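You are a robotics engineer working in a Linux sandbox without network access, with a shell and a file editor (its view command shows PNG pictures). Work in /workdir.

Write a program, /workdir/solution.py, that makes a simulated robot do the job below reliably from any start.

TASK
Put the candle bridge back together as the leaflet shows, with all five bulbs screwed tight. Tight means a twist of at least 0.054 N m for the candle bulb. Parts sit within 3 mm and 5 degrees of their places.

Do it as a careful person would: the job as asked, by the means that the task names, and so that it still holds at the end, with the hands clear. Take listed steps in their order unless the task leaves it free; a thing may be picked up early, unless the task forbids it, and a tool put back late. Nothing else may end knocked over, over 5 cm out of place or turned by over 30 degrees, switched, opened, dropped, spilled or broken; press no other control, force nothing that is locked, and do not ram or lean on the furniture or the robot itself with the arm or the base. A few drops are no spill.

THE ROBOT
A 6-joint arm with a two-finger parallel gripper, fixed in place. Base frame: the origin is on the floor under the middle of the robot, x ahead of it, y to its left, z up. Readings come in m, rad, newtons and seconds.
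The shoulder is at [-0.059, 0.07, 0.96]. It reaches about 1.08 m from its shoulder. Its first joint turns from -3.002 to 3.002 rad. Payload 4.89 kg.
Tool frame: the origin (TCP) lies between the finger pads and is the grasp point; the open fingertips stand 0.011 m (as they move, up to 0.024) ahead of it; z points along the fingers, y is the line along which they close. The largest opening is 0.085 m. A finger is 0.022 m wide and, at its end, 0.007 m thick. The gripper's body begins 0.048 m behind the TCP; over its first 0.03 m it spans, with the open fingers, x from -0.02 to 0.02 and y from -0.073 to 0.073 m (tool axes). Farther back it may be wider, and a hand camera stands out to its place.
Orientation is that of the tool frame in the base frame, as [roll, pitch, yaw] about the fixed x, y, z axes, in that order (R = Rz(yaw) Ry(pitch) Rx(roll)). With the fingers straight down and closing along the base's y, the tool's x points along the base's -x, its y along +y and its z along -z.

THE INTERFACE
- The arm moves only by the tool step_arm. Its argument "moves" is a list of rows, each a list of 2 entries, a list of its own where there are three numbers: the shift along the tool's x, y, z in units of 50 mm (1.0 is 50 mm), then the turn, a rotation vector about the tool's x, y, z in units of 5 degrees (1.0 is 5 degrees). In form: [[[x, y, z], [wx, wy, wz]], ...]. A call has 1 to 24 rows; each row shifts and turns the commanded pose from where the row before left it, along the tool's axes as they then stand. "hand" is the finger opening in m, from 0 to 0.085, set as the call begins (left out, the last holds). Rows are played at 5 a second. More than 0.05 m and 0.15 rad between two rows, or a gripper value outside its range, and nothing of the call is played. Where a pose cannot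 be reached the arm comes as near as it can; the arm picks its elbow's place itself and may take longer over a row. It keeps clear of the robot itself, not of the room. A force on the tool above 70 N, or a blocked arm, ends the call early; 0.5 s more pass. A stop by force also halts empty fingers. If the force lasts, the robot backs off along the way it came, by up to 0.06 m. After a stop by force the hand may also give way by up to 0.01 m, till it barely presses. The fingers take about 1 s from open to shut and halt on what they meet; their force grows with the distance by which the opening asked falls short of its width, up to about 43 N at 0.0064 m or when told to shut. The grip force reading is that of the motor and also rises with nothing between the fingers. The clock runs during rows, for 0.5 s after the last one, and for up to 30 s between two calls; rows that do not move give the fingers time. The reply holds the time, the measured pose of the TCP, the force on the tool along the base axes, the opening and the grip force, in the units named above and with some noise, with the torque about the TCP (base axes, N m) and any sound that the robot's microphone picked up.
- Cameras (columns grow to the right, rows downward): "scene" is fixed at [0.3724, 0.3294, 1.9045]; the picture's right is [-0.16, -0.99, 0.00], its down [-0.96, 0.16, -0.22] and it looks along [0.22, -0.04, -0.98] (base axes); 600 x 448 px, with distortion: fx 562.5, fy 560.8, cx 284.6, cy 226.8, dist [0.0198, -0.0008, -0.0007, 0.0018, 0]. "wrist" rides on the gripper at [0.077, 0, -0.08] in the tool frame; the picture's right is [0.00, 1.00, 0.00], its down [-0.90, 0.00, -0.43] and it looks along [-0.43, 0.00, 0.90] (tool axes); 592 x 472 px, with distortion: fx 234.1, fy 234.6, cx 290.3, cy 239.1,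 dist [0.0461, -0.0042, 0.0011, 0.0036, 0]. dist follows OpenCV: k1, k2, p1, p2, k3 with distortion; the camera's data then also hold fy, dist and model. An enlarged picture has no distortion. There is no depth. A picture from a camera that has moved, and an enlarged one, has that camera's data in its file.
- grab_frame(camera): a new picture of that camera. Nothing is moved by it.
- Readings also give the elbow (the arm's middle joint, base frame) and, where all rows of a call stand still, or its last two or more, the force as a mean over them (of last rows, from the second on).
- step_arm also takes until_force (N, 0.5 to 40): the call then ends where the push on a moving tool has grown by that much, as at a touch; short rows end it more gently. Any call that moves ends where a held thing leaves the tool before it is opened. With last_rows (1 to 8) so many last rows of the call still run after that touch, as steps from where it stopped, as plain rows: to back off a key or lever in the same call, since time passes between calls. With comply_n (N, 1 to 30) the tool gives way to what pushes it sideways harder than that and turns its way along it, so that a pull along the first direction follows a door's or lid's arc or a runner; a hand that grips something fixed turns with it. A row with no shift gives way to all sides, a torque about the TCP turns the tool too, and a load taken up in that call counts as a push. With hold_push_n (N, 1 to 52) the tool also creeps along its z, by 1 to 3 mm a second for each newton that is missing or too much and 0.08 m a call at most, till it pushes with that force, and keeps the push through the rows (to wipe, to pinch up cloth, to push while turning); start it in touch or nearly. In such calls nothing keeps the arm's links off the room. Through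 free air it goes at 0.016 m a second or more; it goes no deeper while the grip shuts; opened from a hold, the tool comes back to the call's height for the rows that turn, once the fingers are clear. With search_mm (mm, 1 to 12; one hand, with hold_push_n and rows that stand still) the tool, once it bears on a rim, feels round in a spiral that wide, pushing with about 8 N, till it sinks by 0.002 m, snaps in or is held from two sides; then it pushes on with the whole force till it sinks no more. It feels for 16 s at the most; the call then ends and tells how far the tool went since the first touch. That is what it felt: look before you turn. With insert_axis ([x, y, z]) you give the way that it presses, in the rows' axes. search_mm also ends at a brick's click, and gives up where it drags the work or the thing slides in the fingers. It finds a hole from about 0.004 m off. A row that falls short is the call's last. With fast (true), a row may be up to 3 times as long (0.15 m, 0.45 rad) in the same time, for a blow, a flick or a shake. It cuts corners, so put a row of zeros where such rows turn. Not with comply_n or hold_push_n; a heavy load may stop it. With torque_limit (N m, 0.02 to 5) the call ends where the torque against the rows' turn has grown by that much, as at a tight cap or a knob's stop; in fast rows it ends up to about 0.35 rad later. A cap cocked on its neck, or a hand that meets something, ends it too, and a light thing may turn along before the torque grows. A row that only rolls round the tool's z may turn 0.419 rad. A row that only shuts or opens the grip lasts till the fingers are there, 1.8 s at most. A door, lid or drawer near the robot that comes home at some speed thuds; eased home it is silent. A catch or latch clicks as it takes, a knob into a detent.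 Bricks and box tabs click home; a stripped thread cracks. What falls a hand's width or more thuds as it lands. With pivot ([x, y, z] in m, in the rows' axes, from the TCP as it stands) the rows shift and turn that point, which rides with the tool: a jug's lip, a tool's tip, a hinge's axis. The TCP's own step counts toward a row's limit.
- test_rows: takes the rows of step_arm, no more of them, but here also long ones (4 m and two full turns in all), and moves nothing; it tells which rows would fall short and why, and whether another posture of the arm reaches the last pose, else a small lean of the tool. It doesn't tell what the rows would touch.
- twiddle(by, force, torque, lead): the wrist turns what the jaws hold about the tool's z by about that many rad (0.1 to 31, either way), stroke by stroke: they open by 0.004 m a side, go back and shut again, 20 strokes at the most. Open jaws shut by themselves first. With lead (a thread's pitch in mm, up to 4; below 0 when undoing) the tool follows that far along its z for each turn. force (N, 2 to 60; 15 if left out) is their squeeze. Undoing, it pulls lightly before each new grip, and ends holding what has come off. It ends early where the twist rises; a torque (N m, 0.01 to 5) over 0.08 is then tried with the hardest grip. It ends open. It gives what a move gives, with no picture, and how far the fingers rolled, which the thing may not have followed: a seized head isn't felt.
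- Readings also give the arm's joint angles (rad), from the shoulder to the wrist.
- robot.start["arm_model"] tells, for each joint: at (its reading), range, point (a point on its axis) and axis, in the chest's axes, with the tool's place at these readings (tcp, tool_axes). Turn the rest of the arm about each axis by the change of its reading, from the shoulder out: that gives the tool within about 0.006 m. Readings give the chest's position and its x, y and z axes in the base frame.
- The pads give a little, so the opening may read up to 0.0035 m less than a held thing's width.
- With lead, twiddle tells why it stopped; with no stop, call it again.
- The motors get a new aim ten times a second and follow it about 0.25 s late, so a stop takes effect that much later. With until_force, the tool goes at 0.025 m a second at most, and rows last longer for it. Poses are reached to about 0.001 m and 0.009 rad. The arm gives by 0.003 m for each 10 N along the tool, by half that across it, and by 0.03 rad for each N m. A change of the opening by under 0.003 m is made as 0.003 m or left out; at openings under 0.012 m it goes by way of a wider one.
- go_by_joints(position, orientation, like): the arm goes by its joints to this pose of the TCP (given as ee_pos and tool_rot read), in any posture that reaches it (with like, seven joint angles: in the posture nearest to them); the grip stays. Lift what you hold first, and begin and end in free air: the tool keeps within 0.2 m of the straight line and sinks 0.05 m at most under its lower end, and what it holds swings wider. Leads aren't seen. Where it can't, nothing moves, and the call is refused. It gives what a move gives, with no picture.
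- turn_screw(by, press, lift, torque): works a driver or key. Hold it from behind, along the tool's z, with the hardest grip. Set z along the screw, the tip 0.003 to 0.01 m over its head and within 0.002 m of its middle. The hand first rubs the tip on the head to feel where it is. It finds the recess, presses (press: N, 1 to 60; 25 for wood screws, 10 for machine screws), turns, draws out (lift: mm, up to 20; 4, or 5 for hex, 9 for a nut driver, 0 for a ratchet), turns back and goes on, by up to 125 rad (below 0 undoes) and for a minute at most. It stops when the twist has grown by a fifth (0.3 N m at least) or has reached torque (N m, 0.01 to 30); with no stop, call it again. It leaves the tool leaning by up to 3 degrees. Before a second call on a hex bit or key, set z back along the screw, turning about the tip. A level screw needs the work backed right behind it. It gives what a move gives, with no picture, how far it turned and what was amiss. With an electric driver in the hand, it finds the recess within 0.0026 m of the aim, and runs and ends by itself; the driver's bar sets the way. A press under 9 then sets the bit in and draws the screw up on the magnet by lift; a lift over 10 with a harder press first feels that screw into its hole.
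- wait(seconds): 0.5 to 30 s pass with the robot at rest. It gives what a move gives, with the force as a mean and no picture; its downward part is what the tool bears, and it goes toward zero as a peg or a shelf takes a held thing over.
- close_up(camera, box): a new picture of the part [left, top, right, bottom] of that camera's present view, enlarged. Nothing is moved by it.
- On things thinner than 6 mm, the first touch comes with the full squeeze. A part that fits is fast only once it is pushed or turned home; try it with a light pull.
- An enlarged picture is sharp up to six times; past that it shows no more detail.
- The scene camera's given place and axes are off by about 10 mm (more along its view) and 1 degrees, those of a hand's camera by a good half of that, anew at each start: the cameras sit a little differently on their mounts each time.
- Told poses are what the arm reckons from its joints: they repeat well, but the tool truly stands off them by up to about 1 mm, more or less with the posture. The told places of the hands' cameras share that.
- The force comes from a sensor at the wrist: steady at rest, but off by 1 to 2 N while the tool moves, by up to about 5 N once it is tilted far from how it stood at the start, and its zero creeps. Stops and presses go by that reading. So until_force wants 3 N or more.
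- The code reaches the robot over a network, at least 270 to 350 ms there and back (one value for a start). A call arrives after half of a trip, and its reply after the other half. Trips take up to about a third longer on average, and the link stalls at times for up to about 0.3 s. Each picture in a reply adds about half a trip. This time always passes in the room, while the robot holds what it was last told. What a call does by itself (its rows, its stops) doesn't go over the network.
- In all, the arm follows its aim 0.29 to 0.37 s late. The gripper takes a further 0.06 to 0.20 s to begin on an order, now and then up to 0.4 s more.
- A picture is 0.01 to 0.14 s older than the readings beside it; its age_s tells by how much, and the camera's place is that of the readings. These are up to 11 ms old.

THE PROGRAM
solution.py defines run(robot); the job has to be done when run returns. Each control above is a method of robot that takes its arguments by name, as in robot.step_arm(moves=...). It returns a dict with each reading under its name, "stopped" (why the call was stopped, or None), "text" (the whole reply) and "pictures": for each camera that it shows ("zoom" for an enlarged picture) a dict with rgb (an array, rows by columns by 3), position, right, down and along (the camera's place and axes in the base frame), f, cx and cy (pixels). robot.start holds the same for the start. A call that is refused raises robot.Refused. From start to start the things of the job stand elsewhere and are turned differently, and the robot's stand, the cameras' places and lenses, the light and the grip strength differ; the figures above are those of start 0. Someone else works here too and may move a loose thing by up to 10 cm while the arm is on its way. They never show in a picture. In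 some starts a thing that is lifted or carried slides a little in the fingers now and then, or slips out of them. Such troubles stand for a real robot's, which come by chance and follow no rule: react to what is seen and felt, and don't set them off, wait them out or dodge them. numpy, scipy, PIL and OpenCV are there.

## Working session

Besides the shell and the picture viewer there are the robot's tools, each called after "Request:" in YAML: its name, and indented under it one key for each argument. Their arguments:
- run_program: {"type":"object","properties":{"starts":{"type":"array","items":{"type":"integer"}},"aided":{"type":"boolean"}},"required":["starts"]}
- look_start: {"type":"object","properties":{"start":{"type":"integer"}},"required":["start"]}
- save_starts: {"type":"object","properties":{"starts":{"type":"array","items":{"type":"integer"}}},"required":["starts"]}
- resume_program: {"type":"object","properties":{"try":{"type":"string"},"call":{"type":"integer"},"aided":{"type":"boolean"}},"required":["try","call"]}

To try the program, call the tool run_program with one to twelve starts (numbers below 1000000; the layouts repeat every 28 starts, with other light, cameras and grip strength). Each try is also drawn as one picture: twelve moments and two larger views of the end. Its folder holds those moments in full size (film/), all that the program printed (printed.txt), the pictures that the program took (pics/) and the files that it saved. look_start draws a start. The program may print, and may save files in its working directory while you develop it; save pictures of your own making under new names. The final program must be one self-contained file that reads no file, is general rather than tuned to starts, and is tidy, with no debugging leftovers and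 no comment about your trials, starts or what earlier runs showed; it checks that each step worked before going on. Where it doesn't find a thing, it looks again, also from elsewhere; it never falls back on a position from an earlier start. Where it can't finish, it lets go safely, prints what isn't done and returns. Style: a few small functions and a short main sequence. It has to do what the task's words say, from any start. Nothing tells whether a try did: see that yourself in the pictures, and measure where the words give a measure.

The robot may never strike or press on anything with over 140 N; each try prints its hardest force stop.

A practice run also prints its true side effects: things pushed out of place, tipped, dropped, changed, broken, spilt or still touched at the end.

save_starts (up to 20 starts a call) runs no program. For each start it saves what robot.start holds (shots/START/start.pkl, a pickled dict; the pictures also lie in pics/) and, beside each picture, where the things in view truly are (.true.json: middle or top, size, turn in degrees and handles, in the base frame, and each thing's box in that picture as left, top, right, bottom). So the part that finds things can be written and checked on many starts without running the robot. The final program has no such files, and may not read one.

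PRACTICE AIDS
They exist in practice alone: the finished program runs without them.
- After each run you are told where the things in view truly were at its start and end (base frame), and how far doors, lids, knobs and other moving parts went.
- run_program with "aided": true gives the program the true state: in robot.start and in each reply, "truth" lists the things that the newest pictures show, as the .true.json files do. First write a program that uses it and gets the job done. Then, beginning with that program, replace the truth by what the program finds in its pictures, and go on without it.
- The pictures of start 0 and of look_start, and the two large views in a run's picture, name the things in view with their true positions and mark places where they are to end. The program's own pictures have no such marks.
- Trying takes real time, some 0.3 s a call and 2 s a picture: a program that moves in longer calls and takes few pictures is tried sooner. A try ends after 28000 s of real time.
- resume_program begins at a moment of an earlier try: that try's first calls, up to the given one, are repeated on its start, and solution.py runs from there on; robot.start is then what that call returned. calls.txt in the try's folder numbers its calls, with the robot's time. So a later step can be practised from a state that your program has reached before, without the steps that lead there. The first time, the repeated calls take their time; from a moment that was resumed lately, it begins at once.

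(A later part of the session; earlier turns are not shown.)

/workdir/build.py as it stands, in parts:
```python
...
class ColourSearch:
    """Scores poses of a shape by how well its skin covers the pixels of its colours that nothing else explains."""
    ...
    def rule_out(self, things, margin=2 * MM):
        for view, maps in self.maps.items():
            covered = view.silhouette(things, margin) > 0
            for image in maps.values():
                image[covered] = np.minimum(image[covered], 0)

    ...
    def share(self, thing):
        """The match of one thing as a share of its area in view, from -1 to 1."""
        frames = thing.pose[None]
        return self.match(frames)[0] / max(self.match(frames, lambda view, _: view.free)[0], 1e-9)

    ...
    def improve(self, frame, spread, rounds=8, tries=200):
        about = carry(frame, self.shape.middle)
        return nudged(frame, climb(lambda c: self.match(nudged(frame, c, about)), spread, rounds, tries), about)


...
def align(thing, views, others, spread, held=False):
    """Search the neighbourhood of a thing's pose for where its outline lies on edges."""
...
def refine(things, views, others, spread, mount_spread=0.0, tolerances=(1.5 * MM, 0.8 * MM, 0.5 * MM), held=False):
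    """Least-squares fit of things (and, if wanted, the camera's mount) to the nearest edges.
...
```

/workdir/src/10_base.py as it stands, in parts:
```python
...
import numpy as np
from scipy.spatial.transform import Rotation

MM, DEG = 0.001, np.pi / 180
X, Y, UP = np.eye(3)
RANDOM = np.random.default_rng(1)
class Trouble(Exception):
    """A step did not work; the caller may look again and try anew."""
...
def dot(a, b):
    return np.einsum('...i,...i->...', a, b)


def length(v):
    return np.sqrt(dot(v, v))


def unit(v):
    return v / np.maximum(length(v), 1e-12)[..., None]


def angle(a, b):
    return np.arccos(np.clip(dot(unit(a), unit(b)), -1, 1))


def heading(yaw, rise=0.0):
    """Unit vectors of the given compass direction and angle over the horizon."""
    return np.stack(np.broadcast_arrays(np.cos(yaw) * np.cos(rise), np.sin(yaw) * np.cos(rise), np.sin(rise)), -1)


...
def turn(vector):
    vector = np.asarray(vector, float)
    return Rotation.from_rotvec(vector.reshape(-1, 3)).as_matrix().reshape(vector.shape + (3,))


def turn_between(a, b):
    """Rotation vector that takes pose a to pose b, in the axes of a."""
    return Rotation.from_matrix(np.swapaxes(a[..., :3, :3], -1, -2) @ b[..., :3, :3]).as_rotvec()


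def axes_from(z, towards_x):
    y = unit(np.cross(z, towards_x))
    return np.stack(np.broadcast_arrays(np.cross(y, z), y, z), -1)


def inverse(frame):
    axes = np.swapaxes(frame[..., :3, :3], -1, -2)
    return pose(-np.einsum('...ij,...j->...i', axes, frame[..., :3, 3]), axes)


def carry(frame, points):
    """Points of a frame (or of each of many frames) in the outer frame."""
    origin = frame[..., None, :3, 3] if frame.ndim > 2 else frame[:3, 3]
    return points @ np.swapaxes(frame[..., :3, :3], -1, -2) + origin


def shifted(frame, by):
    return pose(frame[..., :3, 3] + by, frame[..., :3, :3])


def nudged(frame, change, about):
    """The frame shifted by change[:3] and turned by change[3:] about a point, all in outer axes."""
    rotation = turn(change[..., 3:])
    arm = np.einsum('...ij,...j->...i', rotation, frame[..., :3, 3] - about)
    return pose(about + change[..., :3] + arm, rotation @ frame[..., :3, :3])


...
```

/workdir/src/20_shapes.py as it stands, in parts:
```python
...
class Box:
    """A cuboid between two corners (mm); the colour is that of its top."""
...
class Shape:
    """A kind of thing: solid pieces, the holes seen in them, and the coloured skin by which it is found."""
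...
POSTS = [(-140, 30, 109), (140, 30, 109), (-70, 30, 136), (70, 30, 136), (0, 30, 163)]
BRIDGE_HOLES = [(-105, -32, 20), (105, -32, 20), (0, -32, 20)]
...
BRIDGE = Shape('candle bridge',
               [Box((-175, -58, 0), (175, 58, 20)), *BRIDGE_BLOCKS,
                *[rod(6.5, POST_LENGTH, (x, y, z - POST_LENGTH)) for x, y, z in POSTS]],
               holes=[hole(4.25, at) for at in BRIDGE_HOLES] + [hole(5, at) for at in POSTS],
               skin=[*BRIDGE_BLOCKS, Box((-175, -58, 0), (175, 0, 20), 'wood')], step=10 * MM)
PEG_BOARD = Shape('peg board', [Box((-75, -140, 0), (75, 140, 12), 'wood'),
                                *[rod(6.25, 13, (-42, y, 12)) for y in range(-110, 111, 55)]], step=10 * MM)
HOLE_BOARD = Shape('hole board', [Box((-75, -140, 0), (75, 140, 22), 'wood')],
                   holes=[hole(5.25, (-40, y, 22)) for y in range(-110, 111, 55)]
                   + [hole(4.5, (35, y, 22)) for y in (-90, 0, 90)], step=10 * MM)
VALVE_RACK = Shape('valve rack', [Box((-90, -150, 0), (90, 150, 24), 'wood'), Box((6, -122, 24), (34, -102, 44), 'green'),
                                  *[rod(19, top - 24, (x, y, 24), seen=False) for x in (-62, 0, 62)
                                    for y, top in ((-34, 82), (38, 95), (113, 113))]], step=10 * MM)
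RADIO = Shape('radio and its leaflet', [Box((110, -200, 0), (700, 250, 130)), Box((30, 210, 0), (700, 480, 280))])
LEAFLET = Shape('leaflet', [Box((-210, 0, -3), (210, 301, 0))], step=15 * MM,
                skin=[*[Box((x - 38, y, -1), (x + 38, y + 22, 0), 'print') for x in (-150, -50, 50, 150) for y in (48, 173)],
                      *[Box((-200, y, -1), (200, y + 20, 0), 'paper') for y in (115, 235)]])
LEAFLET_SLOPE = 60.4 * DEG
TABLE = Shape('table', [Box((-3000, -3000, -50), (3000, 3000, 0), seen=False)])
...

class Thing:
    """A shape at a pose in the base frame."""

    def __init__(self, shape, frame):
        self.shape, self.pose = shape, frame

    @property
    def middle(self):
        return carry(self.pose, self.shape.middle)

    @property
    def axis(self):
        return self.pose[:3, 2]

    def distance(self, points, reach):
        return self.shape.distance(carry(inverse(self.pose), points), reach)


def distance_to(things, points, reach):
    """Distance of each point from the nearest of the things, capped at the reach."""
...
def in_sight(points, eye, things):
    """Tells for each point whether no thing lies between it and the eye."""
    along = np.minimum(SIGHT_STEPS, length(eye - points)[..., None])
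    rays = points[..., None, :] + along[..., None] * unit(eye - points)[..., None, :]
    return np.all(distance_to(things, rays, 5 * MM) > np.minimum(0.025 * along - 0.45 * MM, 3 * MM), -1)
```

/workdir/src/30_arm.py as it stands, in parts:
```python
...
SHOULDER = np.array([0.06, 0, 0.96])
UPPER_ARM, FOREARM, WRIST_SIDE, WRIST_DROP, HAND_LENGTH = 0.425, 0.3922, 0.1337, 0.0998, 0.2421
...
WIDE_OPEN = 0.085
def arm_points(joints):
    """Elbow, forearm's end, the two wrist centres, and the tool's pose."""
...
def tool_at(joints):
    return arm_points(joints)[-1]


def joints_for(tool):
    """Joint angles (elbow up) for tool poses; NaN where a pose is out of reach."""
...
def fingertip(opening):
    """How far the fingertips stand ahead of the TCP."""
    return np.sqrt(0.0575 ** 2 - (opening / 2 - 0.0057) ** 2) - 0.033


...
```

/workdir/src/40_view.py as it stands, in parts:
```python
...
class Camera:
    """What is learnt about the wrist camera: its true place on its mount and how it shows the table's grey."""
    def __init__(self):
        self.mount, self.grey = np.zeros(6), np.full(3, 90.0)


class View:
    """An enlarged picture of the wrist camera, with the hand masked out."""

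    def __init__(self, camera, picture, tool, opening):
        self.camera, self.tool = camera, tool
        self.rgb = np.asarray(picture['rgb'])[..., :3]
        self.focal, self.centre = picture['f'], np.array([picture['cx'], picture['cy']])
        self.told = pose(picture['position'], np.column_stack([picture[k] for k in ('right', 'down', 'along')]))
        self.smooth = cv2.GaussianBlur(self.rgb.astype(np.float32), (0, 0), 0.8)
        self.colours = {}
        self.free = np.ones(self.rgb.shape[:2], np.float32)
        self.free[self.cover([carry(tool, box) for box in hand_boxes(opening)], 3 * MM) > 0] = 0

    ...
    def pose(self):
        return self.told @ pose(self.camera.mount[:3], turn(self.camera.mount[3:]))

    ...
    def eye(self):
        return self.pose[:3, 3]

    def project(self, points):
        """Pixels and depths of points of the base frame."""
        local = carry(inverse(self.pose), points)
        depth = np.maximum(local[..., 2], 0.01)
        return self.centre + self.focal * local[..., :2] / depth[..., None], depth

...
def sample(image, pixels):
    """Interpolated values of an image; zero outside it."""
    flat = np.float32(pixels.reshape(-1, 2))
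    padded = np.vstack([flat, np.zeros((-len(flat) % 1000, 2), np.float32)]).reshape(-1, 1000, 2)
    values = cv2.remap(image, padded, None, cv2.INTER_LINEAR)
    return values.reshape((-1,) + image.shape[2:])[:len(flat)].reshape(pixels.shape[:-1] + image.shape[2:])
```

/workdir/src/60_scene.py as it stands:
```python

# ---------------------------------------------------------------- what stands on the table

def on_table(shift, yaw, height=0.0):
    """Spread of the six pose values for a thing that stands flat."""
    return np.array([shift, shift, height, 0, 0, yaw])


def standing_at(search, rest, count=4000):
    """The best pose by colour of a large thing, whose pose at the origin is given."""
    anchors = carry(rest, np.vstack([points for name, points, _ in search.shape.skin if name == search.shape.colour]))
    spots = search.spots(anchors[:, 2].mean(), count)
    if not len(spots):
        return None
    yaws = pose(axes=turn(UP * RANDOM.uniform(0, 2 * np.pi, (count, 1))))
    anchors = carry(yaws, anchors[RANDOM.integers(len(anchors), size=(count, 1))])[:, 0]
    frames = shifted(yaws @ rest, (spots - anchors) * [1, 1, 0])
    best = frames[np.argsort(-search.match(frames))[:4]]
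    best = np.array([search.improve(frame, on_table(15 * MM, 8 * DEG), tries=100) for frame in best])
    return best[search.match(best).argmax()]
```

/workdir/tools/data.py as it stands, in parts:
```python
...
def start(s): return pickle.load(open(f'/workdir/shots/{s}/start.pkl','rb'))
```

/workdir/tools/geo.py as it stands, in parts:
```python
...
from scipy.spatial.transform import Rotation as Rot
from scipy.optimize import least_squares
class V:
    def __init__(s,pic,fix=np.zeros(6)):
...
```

View /tmp/a.png

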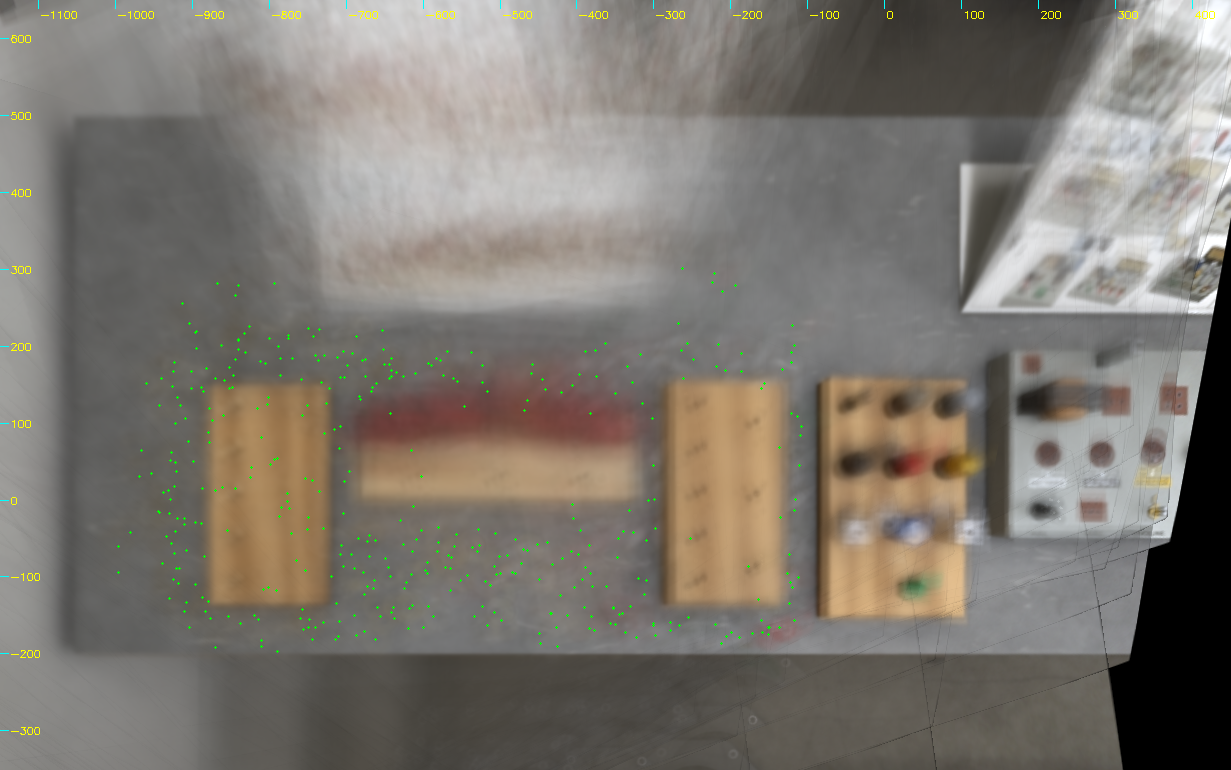

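```bash
cd /workdir; df -h /workdir | tail -1; du -sh runs; python3 - <<'E'
s=open('src/20_shapes.py').read()
a=s.index("RADIO = "); b=s.index("LEAFLET = ")
s=s[:a]+s[b:]
a=s.index("TABLE = "); b=s.index("class Thing:")
s=s[:a]+'''TABLE = Shape('table', [Box((0, 0, -30), (2400, 700, 0))], step=15 * MM)
SURROUNDINGS = Shape('wall and radio', [Box((-500, -1000, -700), (0, 1500, 1500)), Box((1175, 130, 0), (1800, 420, 140)),
                                        Box((1140, 430, 0), (1800, 660, 280))])
TABLE_FROM_RACK = pose((-1.052, -0.2, 0))


'''+s[b:]
open('src/20_shapes.py','w').write(s)
E
cat >> src/30_arm.py <<'E'

def finger_spheres(opening):
    """Centres and radii of the spheres and bare points that stand for the two fingers, in the tool frame."""
    h, t = opening / 2 / MM, fingertip(opening) / MM
    grid = itertools.product
    finger = np.array([*grid((-11, -5.5, 0, 5.5, 11), (h, h + 7.5), [t], [0]),
                       *grid((-11, 11), (h, h + 7.5), t - np.array([5, 10, 16, 22, 29, 36]), [0]),
                       *grid((-7, 0, 7), [h + 3.75], t - np.array([4, 11, 18, 25, 32]), [3.75]),
                       *grid([0], [h + 6.5], t - np.array([12, 19, 26, 33]), [6.5]),
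                       *grid((-7, 7), [h + 13], t - np.array([6, 16, 26]), [0])])
    return np.vstack([finger, finger * [1, -1, 1, 1]]) * MM


def hand_spheres(opening):
    """The same for the knuckles, the palm, the hand's body and the camera, with some room to spare."""
    h, t = opening / 2 / MM, fingertip(opening) / MM
    grid = itertools.product
    return MM * np.array([*grid((-9, 9), (-h - 20, -0.75 * h - 12, 0.75 * h + 12, h + 20), [t - 48], [13]),
                          *grid((-3, 3), (-52, -26, 0, 26, 52), (-70, -88), [23]),
                          *grid([0], [0], (-115, -140, -165), [44]), (0, 0, -200, 52),
                          (83, 0, -101, 26), (55, 0, -112, 19), *grid([-43], [0], (-92, -111), [19])])


def room_for_spheres(centres, radii, things, enough):
    return (distance_to(things, centres, enough + radii.max()) - radii).min(-1)


def room_for_hand(tools, opening, things, enough=12 * MM):
    """Least distance between the hand and the things for each tool pose, up to what is enough."""
    return np.minimum(enough, np.min([room_for_spheres(carry(tools, spheres[:, :3]), spheres[:, 3], things, enough)
                                      for spheres in (finger_spheres(opening), hand_spheres(opening))], 0))


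def room_for_arm(joints, things, enough=12 * MM):
    """The same for the arm's links; negative where the arm is folded too tightly or there is no posture."""
    valid = np.isfinite(joints[:, 0])
    elbow, end, inner, outer, tools = arm_points(joints[valid])
    forearm = np.stack([elbow + (end - elbow) * share for share in np.linspace(0, 1, 7)], 1)
    links = np.concatenate([forearm, np.stack([(end + inner) / 2, inner, (inner + outer) / 2, outer], 1)], 1)
    hand = carry(tools, np.array([[0, 0, 0], [0.085, 0, -0.1], [0, 0, -0.1], [0, 0, -HAND_LENGTH]]))
    apart = length(hand[:, :, None] - forearm[:, None]).min((1, 2)) - 0.125
    off_column = length((np.concatenate([hand, links[:, -5:]], 1) - SHOULDER)[..., :2]).min(1) - 0.2
    result = np.full(len(joints), -1.0)
    result[valid] = np.where(np.minimum(apart, off_column) > 0,
                             room_for_spheres(links, np.full(links.shape[1], 0.07), things, enough), -1)
    return np.minimum(result, enough)


def joint_line(start, end):
    """Postures along a straight line in joint space, close enough together to be played as rows."""
    count = max(1, int(np.abs(end - start).max() / 0.14))
    while True:
        joints = np.linspace(start, end, count + 1)
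        tools = tool_at(joints)
        excess = max(length(np.diff(tools[:, :3, 3], axis=0)).max() / 0.044,
                     length(turn_between(tools[:-1], tools[1:])).max() / 0.135)
        if excess <= 1:
            return joints[1:]
        count = int(np.ceil(count * excess))


def straight_line(start, end, step):
    """Tool poses from one pose (left out) to another."""
    rotation, shift = turn_between(start, end), end[:3, 3] - start[:3, 3]
    count = max(1, int(np.ceil(max(length(shift), 0.33 * length(rotation)) / step)))
    shares = np.arange(1, count + 1)[:, None] / count
    return pose(start[:3, 3] + shares * shift, start[:3, :3] @ turn(shares * rotation))


# ---------------------------------------------------------------- talking to the robot

STILL = [[0, 0, 0], [0, 0, 0]]


class Arm:
    """The robot's controls, and its latest readings."""

    def __init__(self, robot):
        self.robot = robot
        self.read(robot.start)
        self.lens = robot.start['pictures']['wrist']
        self.camera = Camera()
        self.camera_on_tool = inverse(self.tool) @ camera_pose(self.lens)

    def read(self, reply):
        self.tool = pose(reply['ee_pos'], Rotation.from_euler('xyz', reply['tool_rot']).as_matrix())
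        self.joints = np.delete(reply['joint angles'], 2)
        self.opening = float(np.clip(reply['gripper_width'], 0, WIDE_OPEN))
        self.force = np.array(reply['ft_force'])
        return reply

    def follow(self, tools, **options):
        """Move through tool poses. Returns why the arm stopped early, or None."""
        while len(tools):
            chain, tools = np.concatenate([self.tool[None], tools[:24]]), tools[24:]
            shifts = (inverse(chain[:-1]) @ chain[1:])[:, :3, 3] / 0.05
            turns = turn_between(chain[:-1], chain[1:]) / (5 * DEG)
            try:
                reply = self.read(self.robot.step_arm(moves=np.stack([shifts, turns], 1).tolist(), **options))
            except self.robot.Refused as refusal:
                raise Trouble(f'a move was refused: {refusal}')
            if reply['stopped']:
                return reply['stopped']
            if length(self.tool[:3, 3] - chain[-1, :3, 3]) > 5 * MM or length(turn_between(self.tool, chain[-1])) > 0.04:
                return 'the arm fell short'
        return None

    def move(self, target, step=0.02, **options):
        return self.follow(straight_line(self.tool, target, step), **options)

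    def set_opening(self, opening):
        self.read(self.robot.step_arm(moves=[STILL], hand=float(np.clip(opening, 0, WIDE_OPEN))))

    def rest(self, seconds=0.5):
        return self.read(self.robot.wait(seconds=seconds))

    def look(self, points=None):
        """An enlarged picture of the wrist camera that holds the given points, or else the whole of its view."""
        size = np.array(self.lens['rgb'].shape[1::-1])
        low, high = np.zeros(2), size
        if points is not None:
            local = carry(inverse(self.tool @ self.camera_on_tool @ self.camera.correction), points)
            flat = np.clip(local[:, :2] / np.maximum(local[:, 2:], 0.01), -1.3, 1.3)
            pixels = flat * (1 + self.lens['dist'][0] * dot(flat, flat))[:, None] * self.lens['f']
            pixels = np.clip(pixels + [self.lens['cx'], self.lens['cy']], 0, size)
            half = size / 2 * np.clip((np.ptp(pixels, axis=0) / size).max(), 1 / 6, 1)
            middle = np.clip((pixels.min(0) + pixels.max(0)) / 2, half, size - half)
            low, high = middle - half, middle + half
        reply = self.robot.close_up(camera='wrist', box=[int(edge) for edge in (*low, *high)])
        return View(self.camera, reply['pictures']['zoom'], self.tool, self.opening)

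E
python3 - <<'E'
s=open('/workdir/src/40_view.py').read()
s=s.replace('''        self.mount, self.grey = np.zeros(6), np.full(3, 90.0)
''','''        self.mount, self.grey = np.zeros(6), np.full(3, 90.0)

    @property
    def correction(self):
        return pose(self.mount[:3], turn(self.mount[3:]))


def camera_pose(picture):
    return pose(picture['position'], np.column_stack([picture[axis] for axis in ('right', 'down', 'along')]))
''')
s=s.replace('''pose(picture['position'], np.column_stack([picture[k] for k in ('right', 'down', 'along')]))''','camera_pose(picture)')
s=s.replace('''self.told @ pose(self.camera.mount[:3], turn(self.camera.mount[3:]))''','self.told @ self.camera.correction')
open('/workdir/src/40_view.py','w').write(s)
s=open('/workdir/src/10_base.py').read()
s=s.replace("from scipy.spatial","from scipy.optimize import least_squares\nfrom scipy.spatial")
open('/workdir/src/10_base.py','w').write(s)
E
cat >> src/60_scene.py <<'E'

def settle(thing, views, others):
    """Fit a large standing thing to its edges; returns how well it fits."""
    align(thing, views, others, on_table(8 * MM, 3 * DEG))
    return refine([thing], views, others, on_table(10 * MM, 3 * DEG, 2 * MM), tolerances=(4 * MM, 2.5 * MM, 1.5 * MM))


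def find_large(shape, rest, views, others):
    """Look for the bridge or the leaflet anywhere in the views."""
    search = ColourSearch(shape, views)
    search.rule_out(others, 10 * MM)
    for _ in range(3):
        frame = standing_at(search, rest, 8000)
        thing = None if frame is None else Thing(shape, frame)
        if thing and settle(thing, views, others) > 0.35 and search.share(thing) > 0.35:
            return thing
    raise Trouble(f'the {shape.name} is not in view')


def find_boards(views, bridge):
    """The peg board, the hole board and the valve rack: three wooden slabs, told apart by their edges."""
    shapes = PEG_BOARD, HOLE_BOARD, VALVE_RACK
    slabs, searches = ColourSearch(HOLE_BOARD, views), [ColourSearch(shape, views) for shape in shapes]
    for search in slabs, *searches:
        search.rule_out([bridge])
    fits = []
    for _ in shapes:
        frame = standing_at(slabs, pose(bridge.pose[2, 3] * UP))
        if frame is None:
            raise Trouble('a board is not in view')
        slabs.rule_out([Thing(HOLE_BOARD, frame)], 20 * MM)
        fits.append([])
        for search in searches:
            tries = [Thing(search.shape, search.improve(frame @ pose(axes=turn(UP * flip)), on_table(10 * MM, 4 * DEG), 5, 80))
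                     for flip in (0, np.pi)]
            fits[-1].append(max(((settle(t, views, [bridge]) + search.share(t), t) for t in tries), key=lambda fit: fit[0]))
    best = max(([fits[slab][kind] for kind, slab in enumerate(order)] for order in itertools.permutations(range(3))),
               key=lambda choice: sum(score for score, _ in choice))
    if min(score for score, _ in best) < 1:
        raise Trouble('a board is not in view')
    return [thing for _, thing in best]


def calibrate(bridge, views, others):
    """Find the camera's true place on the hand from views of the bridge that differ in the hand's attitude."""
    camera, about = views[0].camera, bridge.middle
    marks = np.array([*POSTS, *BRIDGE_HOLES]) * MM
    seen = []
    for view in views:
        spread = np.array([8 * MM] * 3 + [1.5 * DEG] * 3)
        alone = Thing(BRIDGE, ColourSearch(BRIDGE, [view]).improve(bridge.pose, spread))
        align(alone, [view], others, spread * 0.6)
        refine([alone], [view], others, spread, tolerances=(3 * MM, 2 * MM, 1 * MM, 1 * MM))
        seen.append(view.project(carry(alone.pose, marks))[0])
    spread = np.concatenate([MOUNT_SPREAD, on_table(20 * MM, 2 * DEG, 20 * MM)])

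    def errors(values):
        camera.mount, change = np.split(values * spread, 2)
        points = carry(nudged(bridge.pose, change, about), marks)
        return np.concatenate([values, *[(view.project(points)[0] - pixels).ravel() for view, pixels in zip(views, seen)]])

    camera.mount, change = np.split(least_squares(errors, np.zeros(12), loss='soft_l1').x * spread, 2)
    bridge.pose = nudged(bridge.pose, change, about)
    return refine([bridge], views, others, on_table(5 * MM, 1 * DEG, 5 * MM), MOUNT_SPREAD,
                  tolerances=(2 * MM, 1 * MM, 0.7 * MM, 0.5 * MM, 0.5 * MM))


MOUNT_SPREAD = np.array([6 * MM, 6 * MM, 10 * MM, 0.7 * DEG, 0.7 * DEG, 0.7 * DEG])

E
cat > src/70_plan.py <<'E'

# ---------------------------------------------------------------- planning paths and viewpoints

TRAVEL_ROOM = 25 * MM


def room_on_way(joints, opening, things, load=None):
    """Room for arm, hand and load (its hull in the tool frame) in each posture."""
    tools = tool_at(joints)
    room = np.minimum(room_for_arm(joints, things, TRAVEL_ROOM), room_for_hand(tools, opening, things, TRAVEL_ROOM))
    return room if load is None else np.minimum(room, distance_to(things, carry(tools, load), TRAVEL_ROOM).min(-1))


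def postures_above(joints):
    """A posture itself, and some with the tool higher up or drawn in."""
    tool = tool_at(joints)
    inward = unit((SHOULDER - tool[:3, 3]) * [1, 1, 0])
    options = [joints]
    for rise in 0.04, 0.09, 0.15, 0.22, 0.3, 0.38:
        tries = joints_for(shifted(tool, rise * UP + np.array([0, 0.15, 0.4, 0.8])[:, None] * rise * inward))
        options += list(tries[np.isfinite(tries[:, 0])][:1])
    return options + [joints - [0, lift, 0, lift, 0, 0] for lift in (0.25, 0.5)]


def route(start, goal, opening, things, load=None):
    """The shortest clear way between two postures that is found over raised postures at both ends."""
    ends = tool_at(np.array([start, goal]))
    end_room = room_on_way(np.array([start, goal]), opening, things, load)
    ways = [np.array([start, first, last, goal]) for first in postures_above(start) for last in postures_above(goal)]
    for way in sorted(ways, key=lambda way: length(np.diff(tool_at(way)[:, :3, 3], axis=0)).sum()):
        rows = np.vstack([start, *[joint_line(a, b) for a, b in zip(way, way[1:]) if np.any(a != b)]])
        dense = np.vstack([np.linspace(a, b, 3, endpoint=False) for a, b in zip(rows, rows[1:])] + [goal])
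        from_ends = length(tool_at(dense)[:, None, :3, 3] - ends[:, :3, 3])
        needed = np.minimum((end_room - 1 * MM + 0.15 * np.maximum(from_ends - 0.01, 0)).min(1), 0.9 * TRAVEL_ROOM)
        if np.all(room_on_way(dense, opening, things, load) >= np.maximum(needed, min(end_room.min() - 1 * MM, 3 * MM))):
            return rows[1:]
    raise Trouble('no clear way for the arm')


def effort(start, joints):
    """A measure of how long the arm takes from one posture to others."""
    return length((joints - start) * [1, 1, 1, 0.6, 0.6, 0.4])


def viewpoints(arm, points, distance, slant, things, earlier=(), novelty=0.0):
    """Postures, best first, from which the camera sees the points at about this angle from the vertical.

    They look from another side than the earlier views; with novelty the hand is also turned differently.
    """
    grid = np.array(list(itertools.product(np.arange(0, 360, 30), (8, 22, 36, 50), np.arange(0, 360, 30), (1, 1.3))))
    outward = heading(grid[:, 0] * DEG, (90 - grid[:, 1]) * DEG)
    eyes = points.mean(0) + outward * distance * grid[:, 3:]
    gaze = pose(arm.camera_on_tool[:3, 3], turn(-9 * DEG * Y))
    tools = pose(eyes, axes_from(-outward, heading(grid[:, 2] * DEG))) @ inverse(gaze)
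    joints = joints_for(tools)
    cost = 1.5 * np.abs(grid[:, 1] * DEG - slant) + 0.4 * effort(arm.joints, joints) + grid[:, 3]
    for view in earlier:
        cost += 3 * np.maximum(40 * DEG - angle(outward, view.eye - points.mean(0)), 0)
        cost += novelty * np.maximum(110 * DEG - length(turn_between(tools, view.tool)), 0)
    order = np.flatnonzero(np.isfinite(cost) & (tools[:, 2, 2] < -0.5))
    order = order[room_on_way(joints[order], WIDE_OPEN, things) > 0.95 * TRAVEL_ROOM]
    places, index = np.unique(eyes[order], axis=0, return_inverse=True)
    hidden = 1 - in_sight(points + 0 * places[:, None], places[:, None], things).mean(-1)
    return joints[order[np.argsort(cost[order] + 4 * hidden[index.ravel()])]]

E
cat > src/80_job.py <<'E'

# ---------------------------------------------------------------- the job

TABLE_HEIGHT_GUESS = 0.74


def box_corners(middle, half):
    return middle + np.array(list(itertools.product((-1, 1), repeat=3))) * half


class Job:
    """The arm together with what it knows of the table."""

    def __init__(self, robot):
        self.arm = Arm(robot)
        self.bridge = self.table = self.leaflet = self.held = None
        self.boards, self.furniture, self.loose, self.placed = [], [], [], {}
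        self.grip = np.eye(4)

    @property
    def fixed(self):
        return [self.bridge, *self.boards, self.leaflet, *self.furniture, *self.placed.values()]

    @property
    def things(self):
        return self.fixed + self.loose

    # ---- moving and looking

    def travel(self, goal, opening=None):
        """Go to a posture on a clear way."""
        arm = self.arm
        load = self.held and carry(inverse(self.grip), self.held.shape.hull)
        rows = route(arm.joints, goal, max(arm.opening, opening or 0), self.things, load)
        stopped = arm.follow(tool_at(rows), **({} if opening is None else {'hand': opening}))
        if stopped:
            raise Trouble(stopped)

    def view_of(self, points, frame_points, distance, slant, earlier=(), novelty=0.0):
        """Go to a good viewpoint for some points and take a picture that holds the frame points."""
        for joints in viewpoints(self.arm, points, distance, slant, self.things, earlier, novelty)[:4]:
            try:
                self.travel(joints)
            except Trouble:
                continue
            return self.arm.look(frame_points)
        raise Trouble('no viewpoint can be reached')

    # ---- getting to know the table

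    def overview(self, aim, turned=0.0):
        """Three wide views from high over the place at which the room's camera is aimed."""
        arm = self.arm
        bearing = np.arctan2(*(aim - SHOULDER)[1::-1]) + turned
        ahead, left = heading(bearing), heading(bearing + np.pi / 2)
        middle = (SHOULDER + ahead * np.clip(length((aim - SHOULDER)[:2]) - 0.06, 0.4, 0.62)) * [1, 1, 0]
        height = aim[2] + 0.45
        arm.move(shifted(arm.tool, (height - arm.tool[2, 3]) * UP), 0.04, hand=WIDE_OPEN)
        views = []
        for side in np.array([1, 0, -1]) * np.copysign(0.27, (arm.tool[:3, 3] - middle) @ left):
            goal = joints_for(pose(middle + side * left + height * UP, axes_from(-UP, -ahead)))
            if np.isfinite(goal[0]):
                arm.follow(tool_at(joint_line(arm.joints, goal)))
                views.append(arm.look())
        return views

    def find_fixtures(self, views, aim):
        """Find bridge, boards, leaflet and table in wide views."""
        around = aim + 0.35 * np.sqrt(RANDOM.random((3000, 1))) * heading(RANDOM.uniform(0, 2 * np.pi, 3000))
        colours = np.vstack([sample(view.smooth * view.free[..., None], view.project(around)[0]) for view in views])
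        colours = colours[colours.min(1) > 5]
        tint = np.ptp(np.log(colours), axis=1)
        self.arm.camera.grey = np.median(colours[tint < np.median(tint)], 0)
        self.bridge = find_large(BRIDGE, pose(aim[2] * UP), views, [])
        refine([self.bridge], views, [], on_table(10 * MM, 3 * DEG, 10 * MM), MOUNT_SPREAD, (4 * MM, 3 * MM, 2 * MM, 2 * MM))
        self.boards = find_boards(views, self.bridge)
        leaning = pose(self.bridge.pose[2, 3] * UP, turn(X * LEAFLET_SLOPE))
        self.leaflet = find_large(LEAFLET, leaning, views, [self.bridge, *self.boards])
        self.table = Thing(TABLE, self.boards[2].pose @ TABLE_FROM_RACK)
        self.furniture = [self.table, Thing(SURROUNDINGS, self.table.pose)]

    def get_bearings(self):
        """Find the large things, then calibrate the camera on the bridge and measure them again."""
        scene = self.arm.robot.start['pictures']['scene']
        aim = scene['position'] + np.array(scene['along']) * (TABLE_HEIGHT_GUESS - scene['position'][2]) / scene['along'][2]
        wide = []
        for turned in 0, 0.5, -0.5:
            wide += self.overview(aim, turned)
            try:
                self.find_fixtures(wide, aim)
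                break
            except Trouble as trouble:
                print(f'looking again: {trouble}')
        else:
            raise Trouble('the work place was not recognised')
        close, before = [], self.bridge.pose
        for distance, slant in (0.33, 10), (0.28, 40), (0.4, 40), (0.28, 40), (0.33, 25), (0.28, 40):
            marks = carry(self.bridge.pose, np.array([*POSTS, *BRIDGE_HOLES]) * MM) + 25 * MM * UP
            outline = carry(self.bridge.pose, BRIDGE.hull)
            close.append(self.view_of(marks, outline + 0.1 * (outline - self.bridge.middle), distance, slant * DEG, close, 1.0))
        self.support = calibrate(self.bridge, close, [self.leaflet])
        for thing in *self.boards, self.leaflet:
            thing.pose = self.bridge.pose @ inverse(before) @ thing.pose
        return wide + close

    def survey_views(self):
        """Views that cover the table's working part."""
        views = []
        for x, y in (0.19, 0.14), (0.19, 0.38), (0.51, 0.38), (0.51, 0.14), (0.83, 0.14), (0.83, 0.38):
            patch = carry(self.table.pose, box_corners(np.array([x, y, 0.03]), np.array([0.19, 0.16, 0.02])))
            views.append(self.view_of((patch + patch.mean(0)) / 2, patch, 0.42, 5 * DEG))
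        return views

E
cat > exp/rec.py <<'E'


# ---- development recorder
import pickle, time, traceback
LOG = []
_vi = View.__init__
def _init(self, camera, picture, tool, opening):
    _vi(self, camera, picture, tool, opening)
    self.index = sum(1 for l in LOG if l[0] == 'view')
    LOG.append(('view', {k: v for k, v in picture.items() if k != 'rgb'}, tool, opening, snapshot()))
View.__init__ = _init
JOB = [None]
def snapshot():
    j = JOB[0]
    if j is None or j.table is None: return None
    d = lambda t: (t.shape.name, t.pose.copy())
    return dict(mount=j.arm.camera.mount.copy(), grey=j.arm.camera.grey, fixed=[d(t) for t in j.fixed], loose=[d(t) for t in j.loose],
                held=j.held and d(j.held), grip=j.grip.copy(), joints=j.arm.joints, placed=list(j.placed))
_ji = Job.__init__
def _jinit(self, robot):
    _ji(self, robot); JOB[0] = self
Job.__init__ = _jinit
def dump():
    LOG.append(('end', snapshot())); pickle.dump(LOG, open('log.pkl', 'wb'))
E
cat > exp/e7.py <<'E'
def run(robot):
    job = Job(robot); t0=time.time()
    try:
        V = job.get_bearings()
        V += job.survey_views()
        print('sup %.2f'%job.support, np.round(job.arm.camera.mount*1e3,1), np.round(job.bridge.pose[:3,3],4), 'cpu %.0f real %.0f'%(time.process_time(),time.time()-t0))
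    except Exception: traceback.print_exc()
    dump()
E
cat > tools/build.sh <<'E'
#!/bin/bash
cd /workdir; python3 - "$@" <<'P'
import glob,sys
s='\n'.join(open(f).read() for f in sorted(glob.glob('src/*.py')))
for f in sys.argv[1:]: s+='\n'+open(f).read()
compile(s,'solution.py','exec'); open('solution.py','w').write(s)
P
E
chmod +x tools/build.sh; tools/build.sh exp/rec.py exp/e7.py
```

```text
/dev/vda        252G  2.2G   80G   3% /
690M	runs
```

Request:
run_program:
  starts: [0,20,10,23]

```text
start 0: the program ran to its end; ended at 68 s after 32 calls; force stops 0; side effects: none; picture: runs/014_start0/film.png
truly, at the start (base frame, m): candle bridge middle [0.726, 0.238, 0.821], turned -85.0 degrees; drip ring middle [0.851, 0.568, 0.746], turned 28.0 degrees; candle sleeve middle [0.551, 0.391, 0.77], turned -150.0 degrees; drip ring middle [0.552, 0.653, 0.746], turned 87.0 degrees; candle sleeve middle [0.645, 0.502, 0.782], turned -72.0 degrees; drip ring middle [0.843, 0.456, 0.746], turned -101.0 degrees; candle sleeve middle [0.632, 0.648, 0.77], turned -111.0 degrees; drip ring middle [0.814, 0.668, 0.746], turned -153.0 degrees; candle sleeve middle [0.556, 0.448, 0.782], turned -62.0 degrees; drip ring middle [0.765, 0.485, 0.758], turned -90.0 degrees; candle sleeve middle [0.563, 0.325, 0.77], turned -100.0 degrees; fir tree middle [0.582, 0.229, 0.777], turned -32.0 degrees; toadstool middle [0.508, 0.161, 0.768], turned -94.0 degrees; fir tree middle [0.848, 0.117, 0.777], turned 10.0 degrees; candle bulb middle [0.641, -0.155, 0.748], turned -179.0 degrees; candle bulb middle [0.649, 0.134, 0.747], turned 100.0 degrees
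truly, at the end (base frame, m): candle bridge middle [0.726, 0.238, 0.821], turned -85.0 degrees; drip ring middle [0.851, 0.568, 0.746], turned 28.0 degrees; candle sleeve middle [0.551, 0.391, 0.77], turned -150.0 degrees; drip ring middle [0.552, 0.653, 0.746], turned 87.0 degrees; candle sleeve middle [0.645, 0.502, 0.782], turned -72.0 degrees; drip ring middle [0.843, 0.456, 0.746], turned -101.0 degrees; candle sleeve middle [0.632, 0.648, 0.77], turned -111.0 degrees; drip ring middle [0.814, 0.668, 0.746], turned -153.0 degrees; candle sleeve middle [0.556, 0.448, 0.782], turned -62.0 degrees; drip ring middle [0.765, 0.485, 0.758], turned -90.0 degrees; candle sleeve middle [0.563, 0.325, 0.77], turned -100.0 degrees; fir tree middle [0.582, 0.229, 0.777], turned -32.0 degrees; toadstool middle [0.508, 0.161, 0.768], turned -94.0 degrees; fir tree middle [0.848, 0.117, 0.777], turned 10.0 degrees; candle bulb middle [0.641, -0.155, 0.748], turned -179.0 degrees; candle bulb middle [0.649, 0.134, 0.747], turned 100.0 degrees
sup 0.31 [-5.5 -5.4  9.6 25.7 12.7  7.1] [0.7258 0.2376 0.7314] cpu 4 real 48

start 20: the program ran to its end; ended at 67 s after 32 calls; force stops 0; side effects: none; picture: runs/014_start20/film.png
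truly, at the start (base frame, m): candle bridge middle [0.23, 0.645, 0.821], turned 180.0 degrees; drip ring middle [0.661, 0.749, 0.746], turned 15.0 degrees; candle sleeve middle [0.434, 0.772, 0.782], turned -157.0 degrees; drip ring middle [0.243, 0.864, 0.746], turned 11.0 degrees; candle sleeve middle [0.654, 0.554, 0.77], turned 138.0 degrees; drip ring middle [0.435, 0.542, 0.758], turned 147.0 degrees; candle sleeve middle [0.441, 0.882, 0.77], turned -67.0 degrees; drip ring middle [0.342, 0.797, 0.746], turned -41.0 degrees; candle sleeve middle [0.38, 0.505, 0.77], turned -89.0 degrees; drip ring middle [0.251, 0.525, 0.746], turned 67.0 degrees; candle sleeve middle [0.609, 0.531, 0.77], turned -127.0 degrees; fir tree middle [-0.085, 0.878, 0.777], turned -57.0 degrees; toadstool middle [0.269, 0.799, 0.768], turned 135.0 degrees; fir tree middle [-0.159, 0.59, 0.755], turned 4.0 degrees; candle bulb middle [0.029, 0.594, 0.748], turned 83.0 degrees; candle bulb middle [-0.116, 0.547, 0.748], turned 5.0 degrees
truly, at the end (base frame, m): candle bridge middle [0.23, 0.645, 0.821], turned 180.0 degrees; drip ring middle [0.661, 0.749, 0.746], turned 15.0 degrees; candle sleeve middle [0.434, 0.772, 0.782], turned -157.0 degrees; drip ring middle [0.243, 0.864, 0.746], turned 11.0 degrees; candle sleeve middle [0.654, 0.554, 0.77], turned 138.0 degrees; drip ring middle [0.435, 0.542, 0.758], turned 147.0 degrees; candle sleeve middle [0.441, 0.882, 0.77], turned -67.0 degrees; drip ring middle [0.342, 0.797, 0.746], turned -41.0 degrees; candle sleeve middle [0.38, 0.505, 0.77], turned -89.0 degrees; drip ring middle [0.251, 0.525, 0.746], turned 67.0 degrees; candle sleeve middle [0.609, 0.531, 0.77], turned -127.0 degrees; fir tree middle [-0.085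, 0.878, 0.777], turned -57.0 degrees; toadstool middle [0.269, 0.799, 0.768], turned 135.0 degrees; fir tree middle [-0.159, 0.59, 0.755], turned 4.0 degrees; candle bulb middle [0.029, 0.594, 0.748], turned 83.0 degrees; candle bulb middle [-0.116, 0.547, 0.748], turned 5.0 degrees
sup 0.22 [ 20.8   4.7   5.6  19.7 -57.6  11.6] [0.2306 0.647  0.7269] cpu 6 real 51

start 10: the program ran to its end; ended at 37 s after 16 calls; force stops 0; side effects: none; picture: runs/014_start10/film.png
truly, at the start (base frame, m): candle bridge middle [0.608, 0.179, 0.821], turned -169.0 degrees; drip ring middle [0.547, 0.45, 0.746], turned 36.0 degrees; candle sleeve middle [0.631, 0.381, 0.77], turned 160.0 degrees; drip ring middle [0.856, 0.692, 0.746], turned -44.0 degrees; candle sleeve middle [0.778, 0.371, 0.77], turned 148.0 degrees; drip ring middle [0.882, 0.572, 0.746], turned 93.0 degrees; candle sleeve middle [0.57, 0.666, 0.77], turned -148.0 degrees; drip ring middle [0.491, 0.696, 0.746], turned 148.0 degrees; candle sleeve middle [0.617, 0.639, 0.782], turned 41.0 degrees; drip ring middle [0.809, 0.618, 0.746], turned -117.0 degrees; candle sleeve middle [0.792, 0.315, 0.77], turned -30.0 degrees; fir tree middle [0.515, -0.045, 0.787], turned -90.0 degrees; toadstool middle [0.436, -0.071, 0.768], turned 78.0 degrees; candle bulb middle [0.494, -0.099, 0.748], turned 165.0 degrees; candle bulb middle [0.415, -0.01, 0.748], turned -79.0 degrees; candle bulb middle [0.768, -0.035, 0.748], turned 97.0 degrees
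truly, at the end (base frame, m): candle bridge middle [0.608, 0.179, 0.821], turned -169.0 degrees; drip ring middle [0.547, 0.45, 0.746], turned 36.0 degrees; candle sleeve middle [0.631, 0.381, 0.77], turned 160.0 degrees; drip ring middle [0.856, 0.692, 0.746], turned -44.0 degrees; candle sleeve middle [0.778, 0.371, 0.77], turned 148.0 degrees; drip ring middle [0.882, 0.572, 0.746], turned 93.0 degrees; candle sleeve middle [0.57, 0.666, 0.77], turned -148.0 degrees; drip ring middle [0.491, 0.696, 0.746], turned 148.0 degrees; candle sleeve middle [0.617, 0.639, 0.782], turned 41.0 degrees; drip ring middle [0.809, 0.618, 0.746], turned -117.0 degrees; candle sleeve middle [0.792, 0.315, 0.77], turned -30.0 degrees; fir tree middle [0.515, -0.045, 0.787], turned -90.0 degrees; toadstool middle [0.436, -0.071, 0.768], turned 78.0 degrees; candle bulb middle [0.494, -0.099, 0.748], turned 165.0 degrees; candle bulb middle [0.415, -0.01, 0.748], turned -79.0 degrees; candle bulb middle [0.575, 0.321, 0.748], turned -46.0 degrees
Traceback (most recent call last):
  File "solution.py", line 1033, in run
    V = job.get_bearings()
  File "solution.py", line 990, in get_bearings
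    close.append(self.view_of(marks, outline + 0.1 * (outline - self.bridge.middle), distance, slant * DEG, close, 1.0))
                 ~~~~~~~~~~~~^^^^^^^^^^^^^^^^^^^^^^^^^^^^^^^^^^^^^^^^^^^^^^^^^^^^^^^^^^^^^^^^^^^^^^^^^^^^^^^^^^^^^^^^^^
  File "solution.py", line 937, in view_of
    raise Trouble('no viewpoint can be reached')
<run_path>.Trouble: no viewpoint can be reached

start 23: the program ran to its end; ended at 60 s after 32 calls; force stops 0; side effects: none; picture: runs/014_start23/film.png
truly, at the start (base frame, m): candle bridge middle [0.512, 0.277, 0.821], turned 73.0 degrees; drip ring middle [0.674, 0.712, 0.746], turned 141.0 degrees; candle sleeve middle [0.462, 0.69, 0.749], turned -7.0 degrees; drip ring middle [0.46, 0.522, 0.758], turned 159.0 degrees; candle sleeve middle [0.655, 0.643, 0.782], turned 150.0 degrees; drip ring middle [0.396, 0.516, 0.75], turned 18.0 degrees; candle sleeve middle [0.736, 0.54, 0.77], turned -157.0 degrees; drip ring middle [0.765, 0.456, 0.746], turned 130.0 degrees; candle sleeve middle [0.638, 0.498, 0.782], turned 163.0 degrees; drip ring middle [0.83, 0.61, 0.746], turned -141.0 degrees; candle sleeve middle [0.727, 0.359, 0.77], turned -116.0 degrees; fir tree middle [0.383, 0.047, 0.777], turned -95.0 degrees; toadstool middle [0.713, 0.144, 0.768], turned -133.0 degrees; fir tree middle [0.391, -0.012, 0.777], turned -10.0 degrees; candle bulb middle [0.501, 0.079, 0.748], turned -16.0 degrees; candle bulb middle [0.722, -0.023, 0.748], turned 148.0 degrees
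truly, at the end (base frame, m): candle bridge middle [0.512, 0.277, 0.821], turned 73.0 degrees; drip ring middle [0.674, 0.712, 0.746], turned 141.0 degrees; candle sleeve middle [0.462, 0.69, 0.749], turned -7.0 degrees; drip ring middle [0.46, 0.522, 0.758], turned 159.0 degrees; candle sleeve middle [0.655, 0.643, 0.782], turned 150.0 degrees; drip ring middle [0.396, 0.516, 0.75], turned 18.0 degrees; candle sleeve middle [0.736, 0.54, 0.77], turned -157.0 degrees; drip ring middle [0.765, 0.456, 0.746], turned 130.0 degrees; candle sleeve middle [0.638, 0.498, 0.782], turned 163.0 degrees; drip ring middle [0.83, 0.61, 0.746], turned -141.0 degrees; candle sleeve middle [0.727, 0.359, 0.77], turned -116.0 degrees; fir tree middle [0.383, 0.047, 0.777], turned -95.0 degrees; toadstool middle [0.713, 0.144, 0.768], turned -133.0 degrees; fir tree middle [0.391, -0.012, 0.777], turned -10.0 degrees; candle bulb middle [0.501, 0.079, 0.748], turned -16.0 degrees; candle bulb middle [0.722, -0.023, 0.748], turned 148.0 degrees
sup 0.15 [-6.   3.5 -3.3 22.6 26.  19. ] [0.5147 0.2751 0.7128] cpu 4 real 44
```

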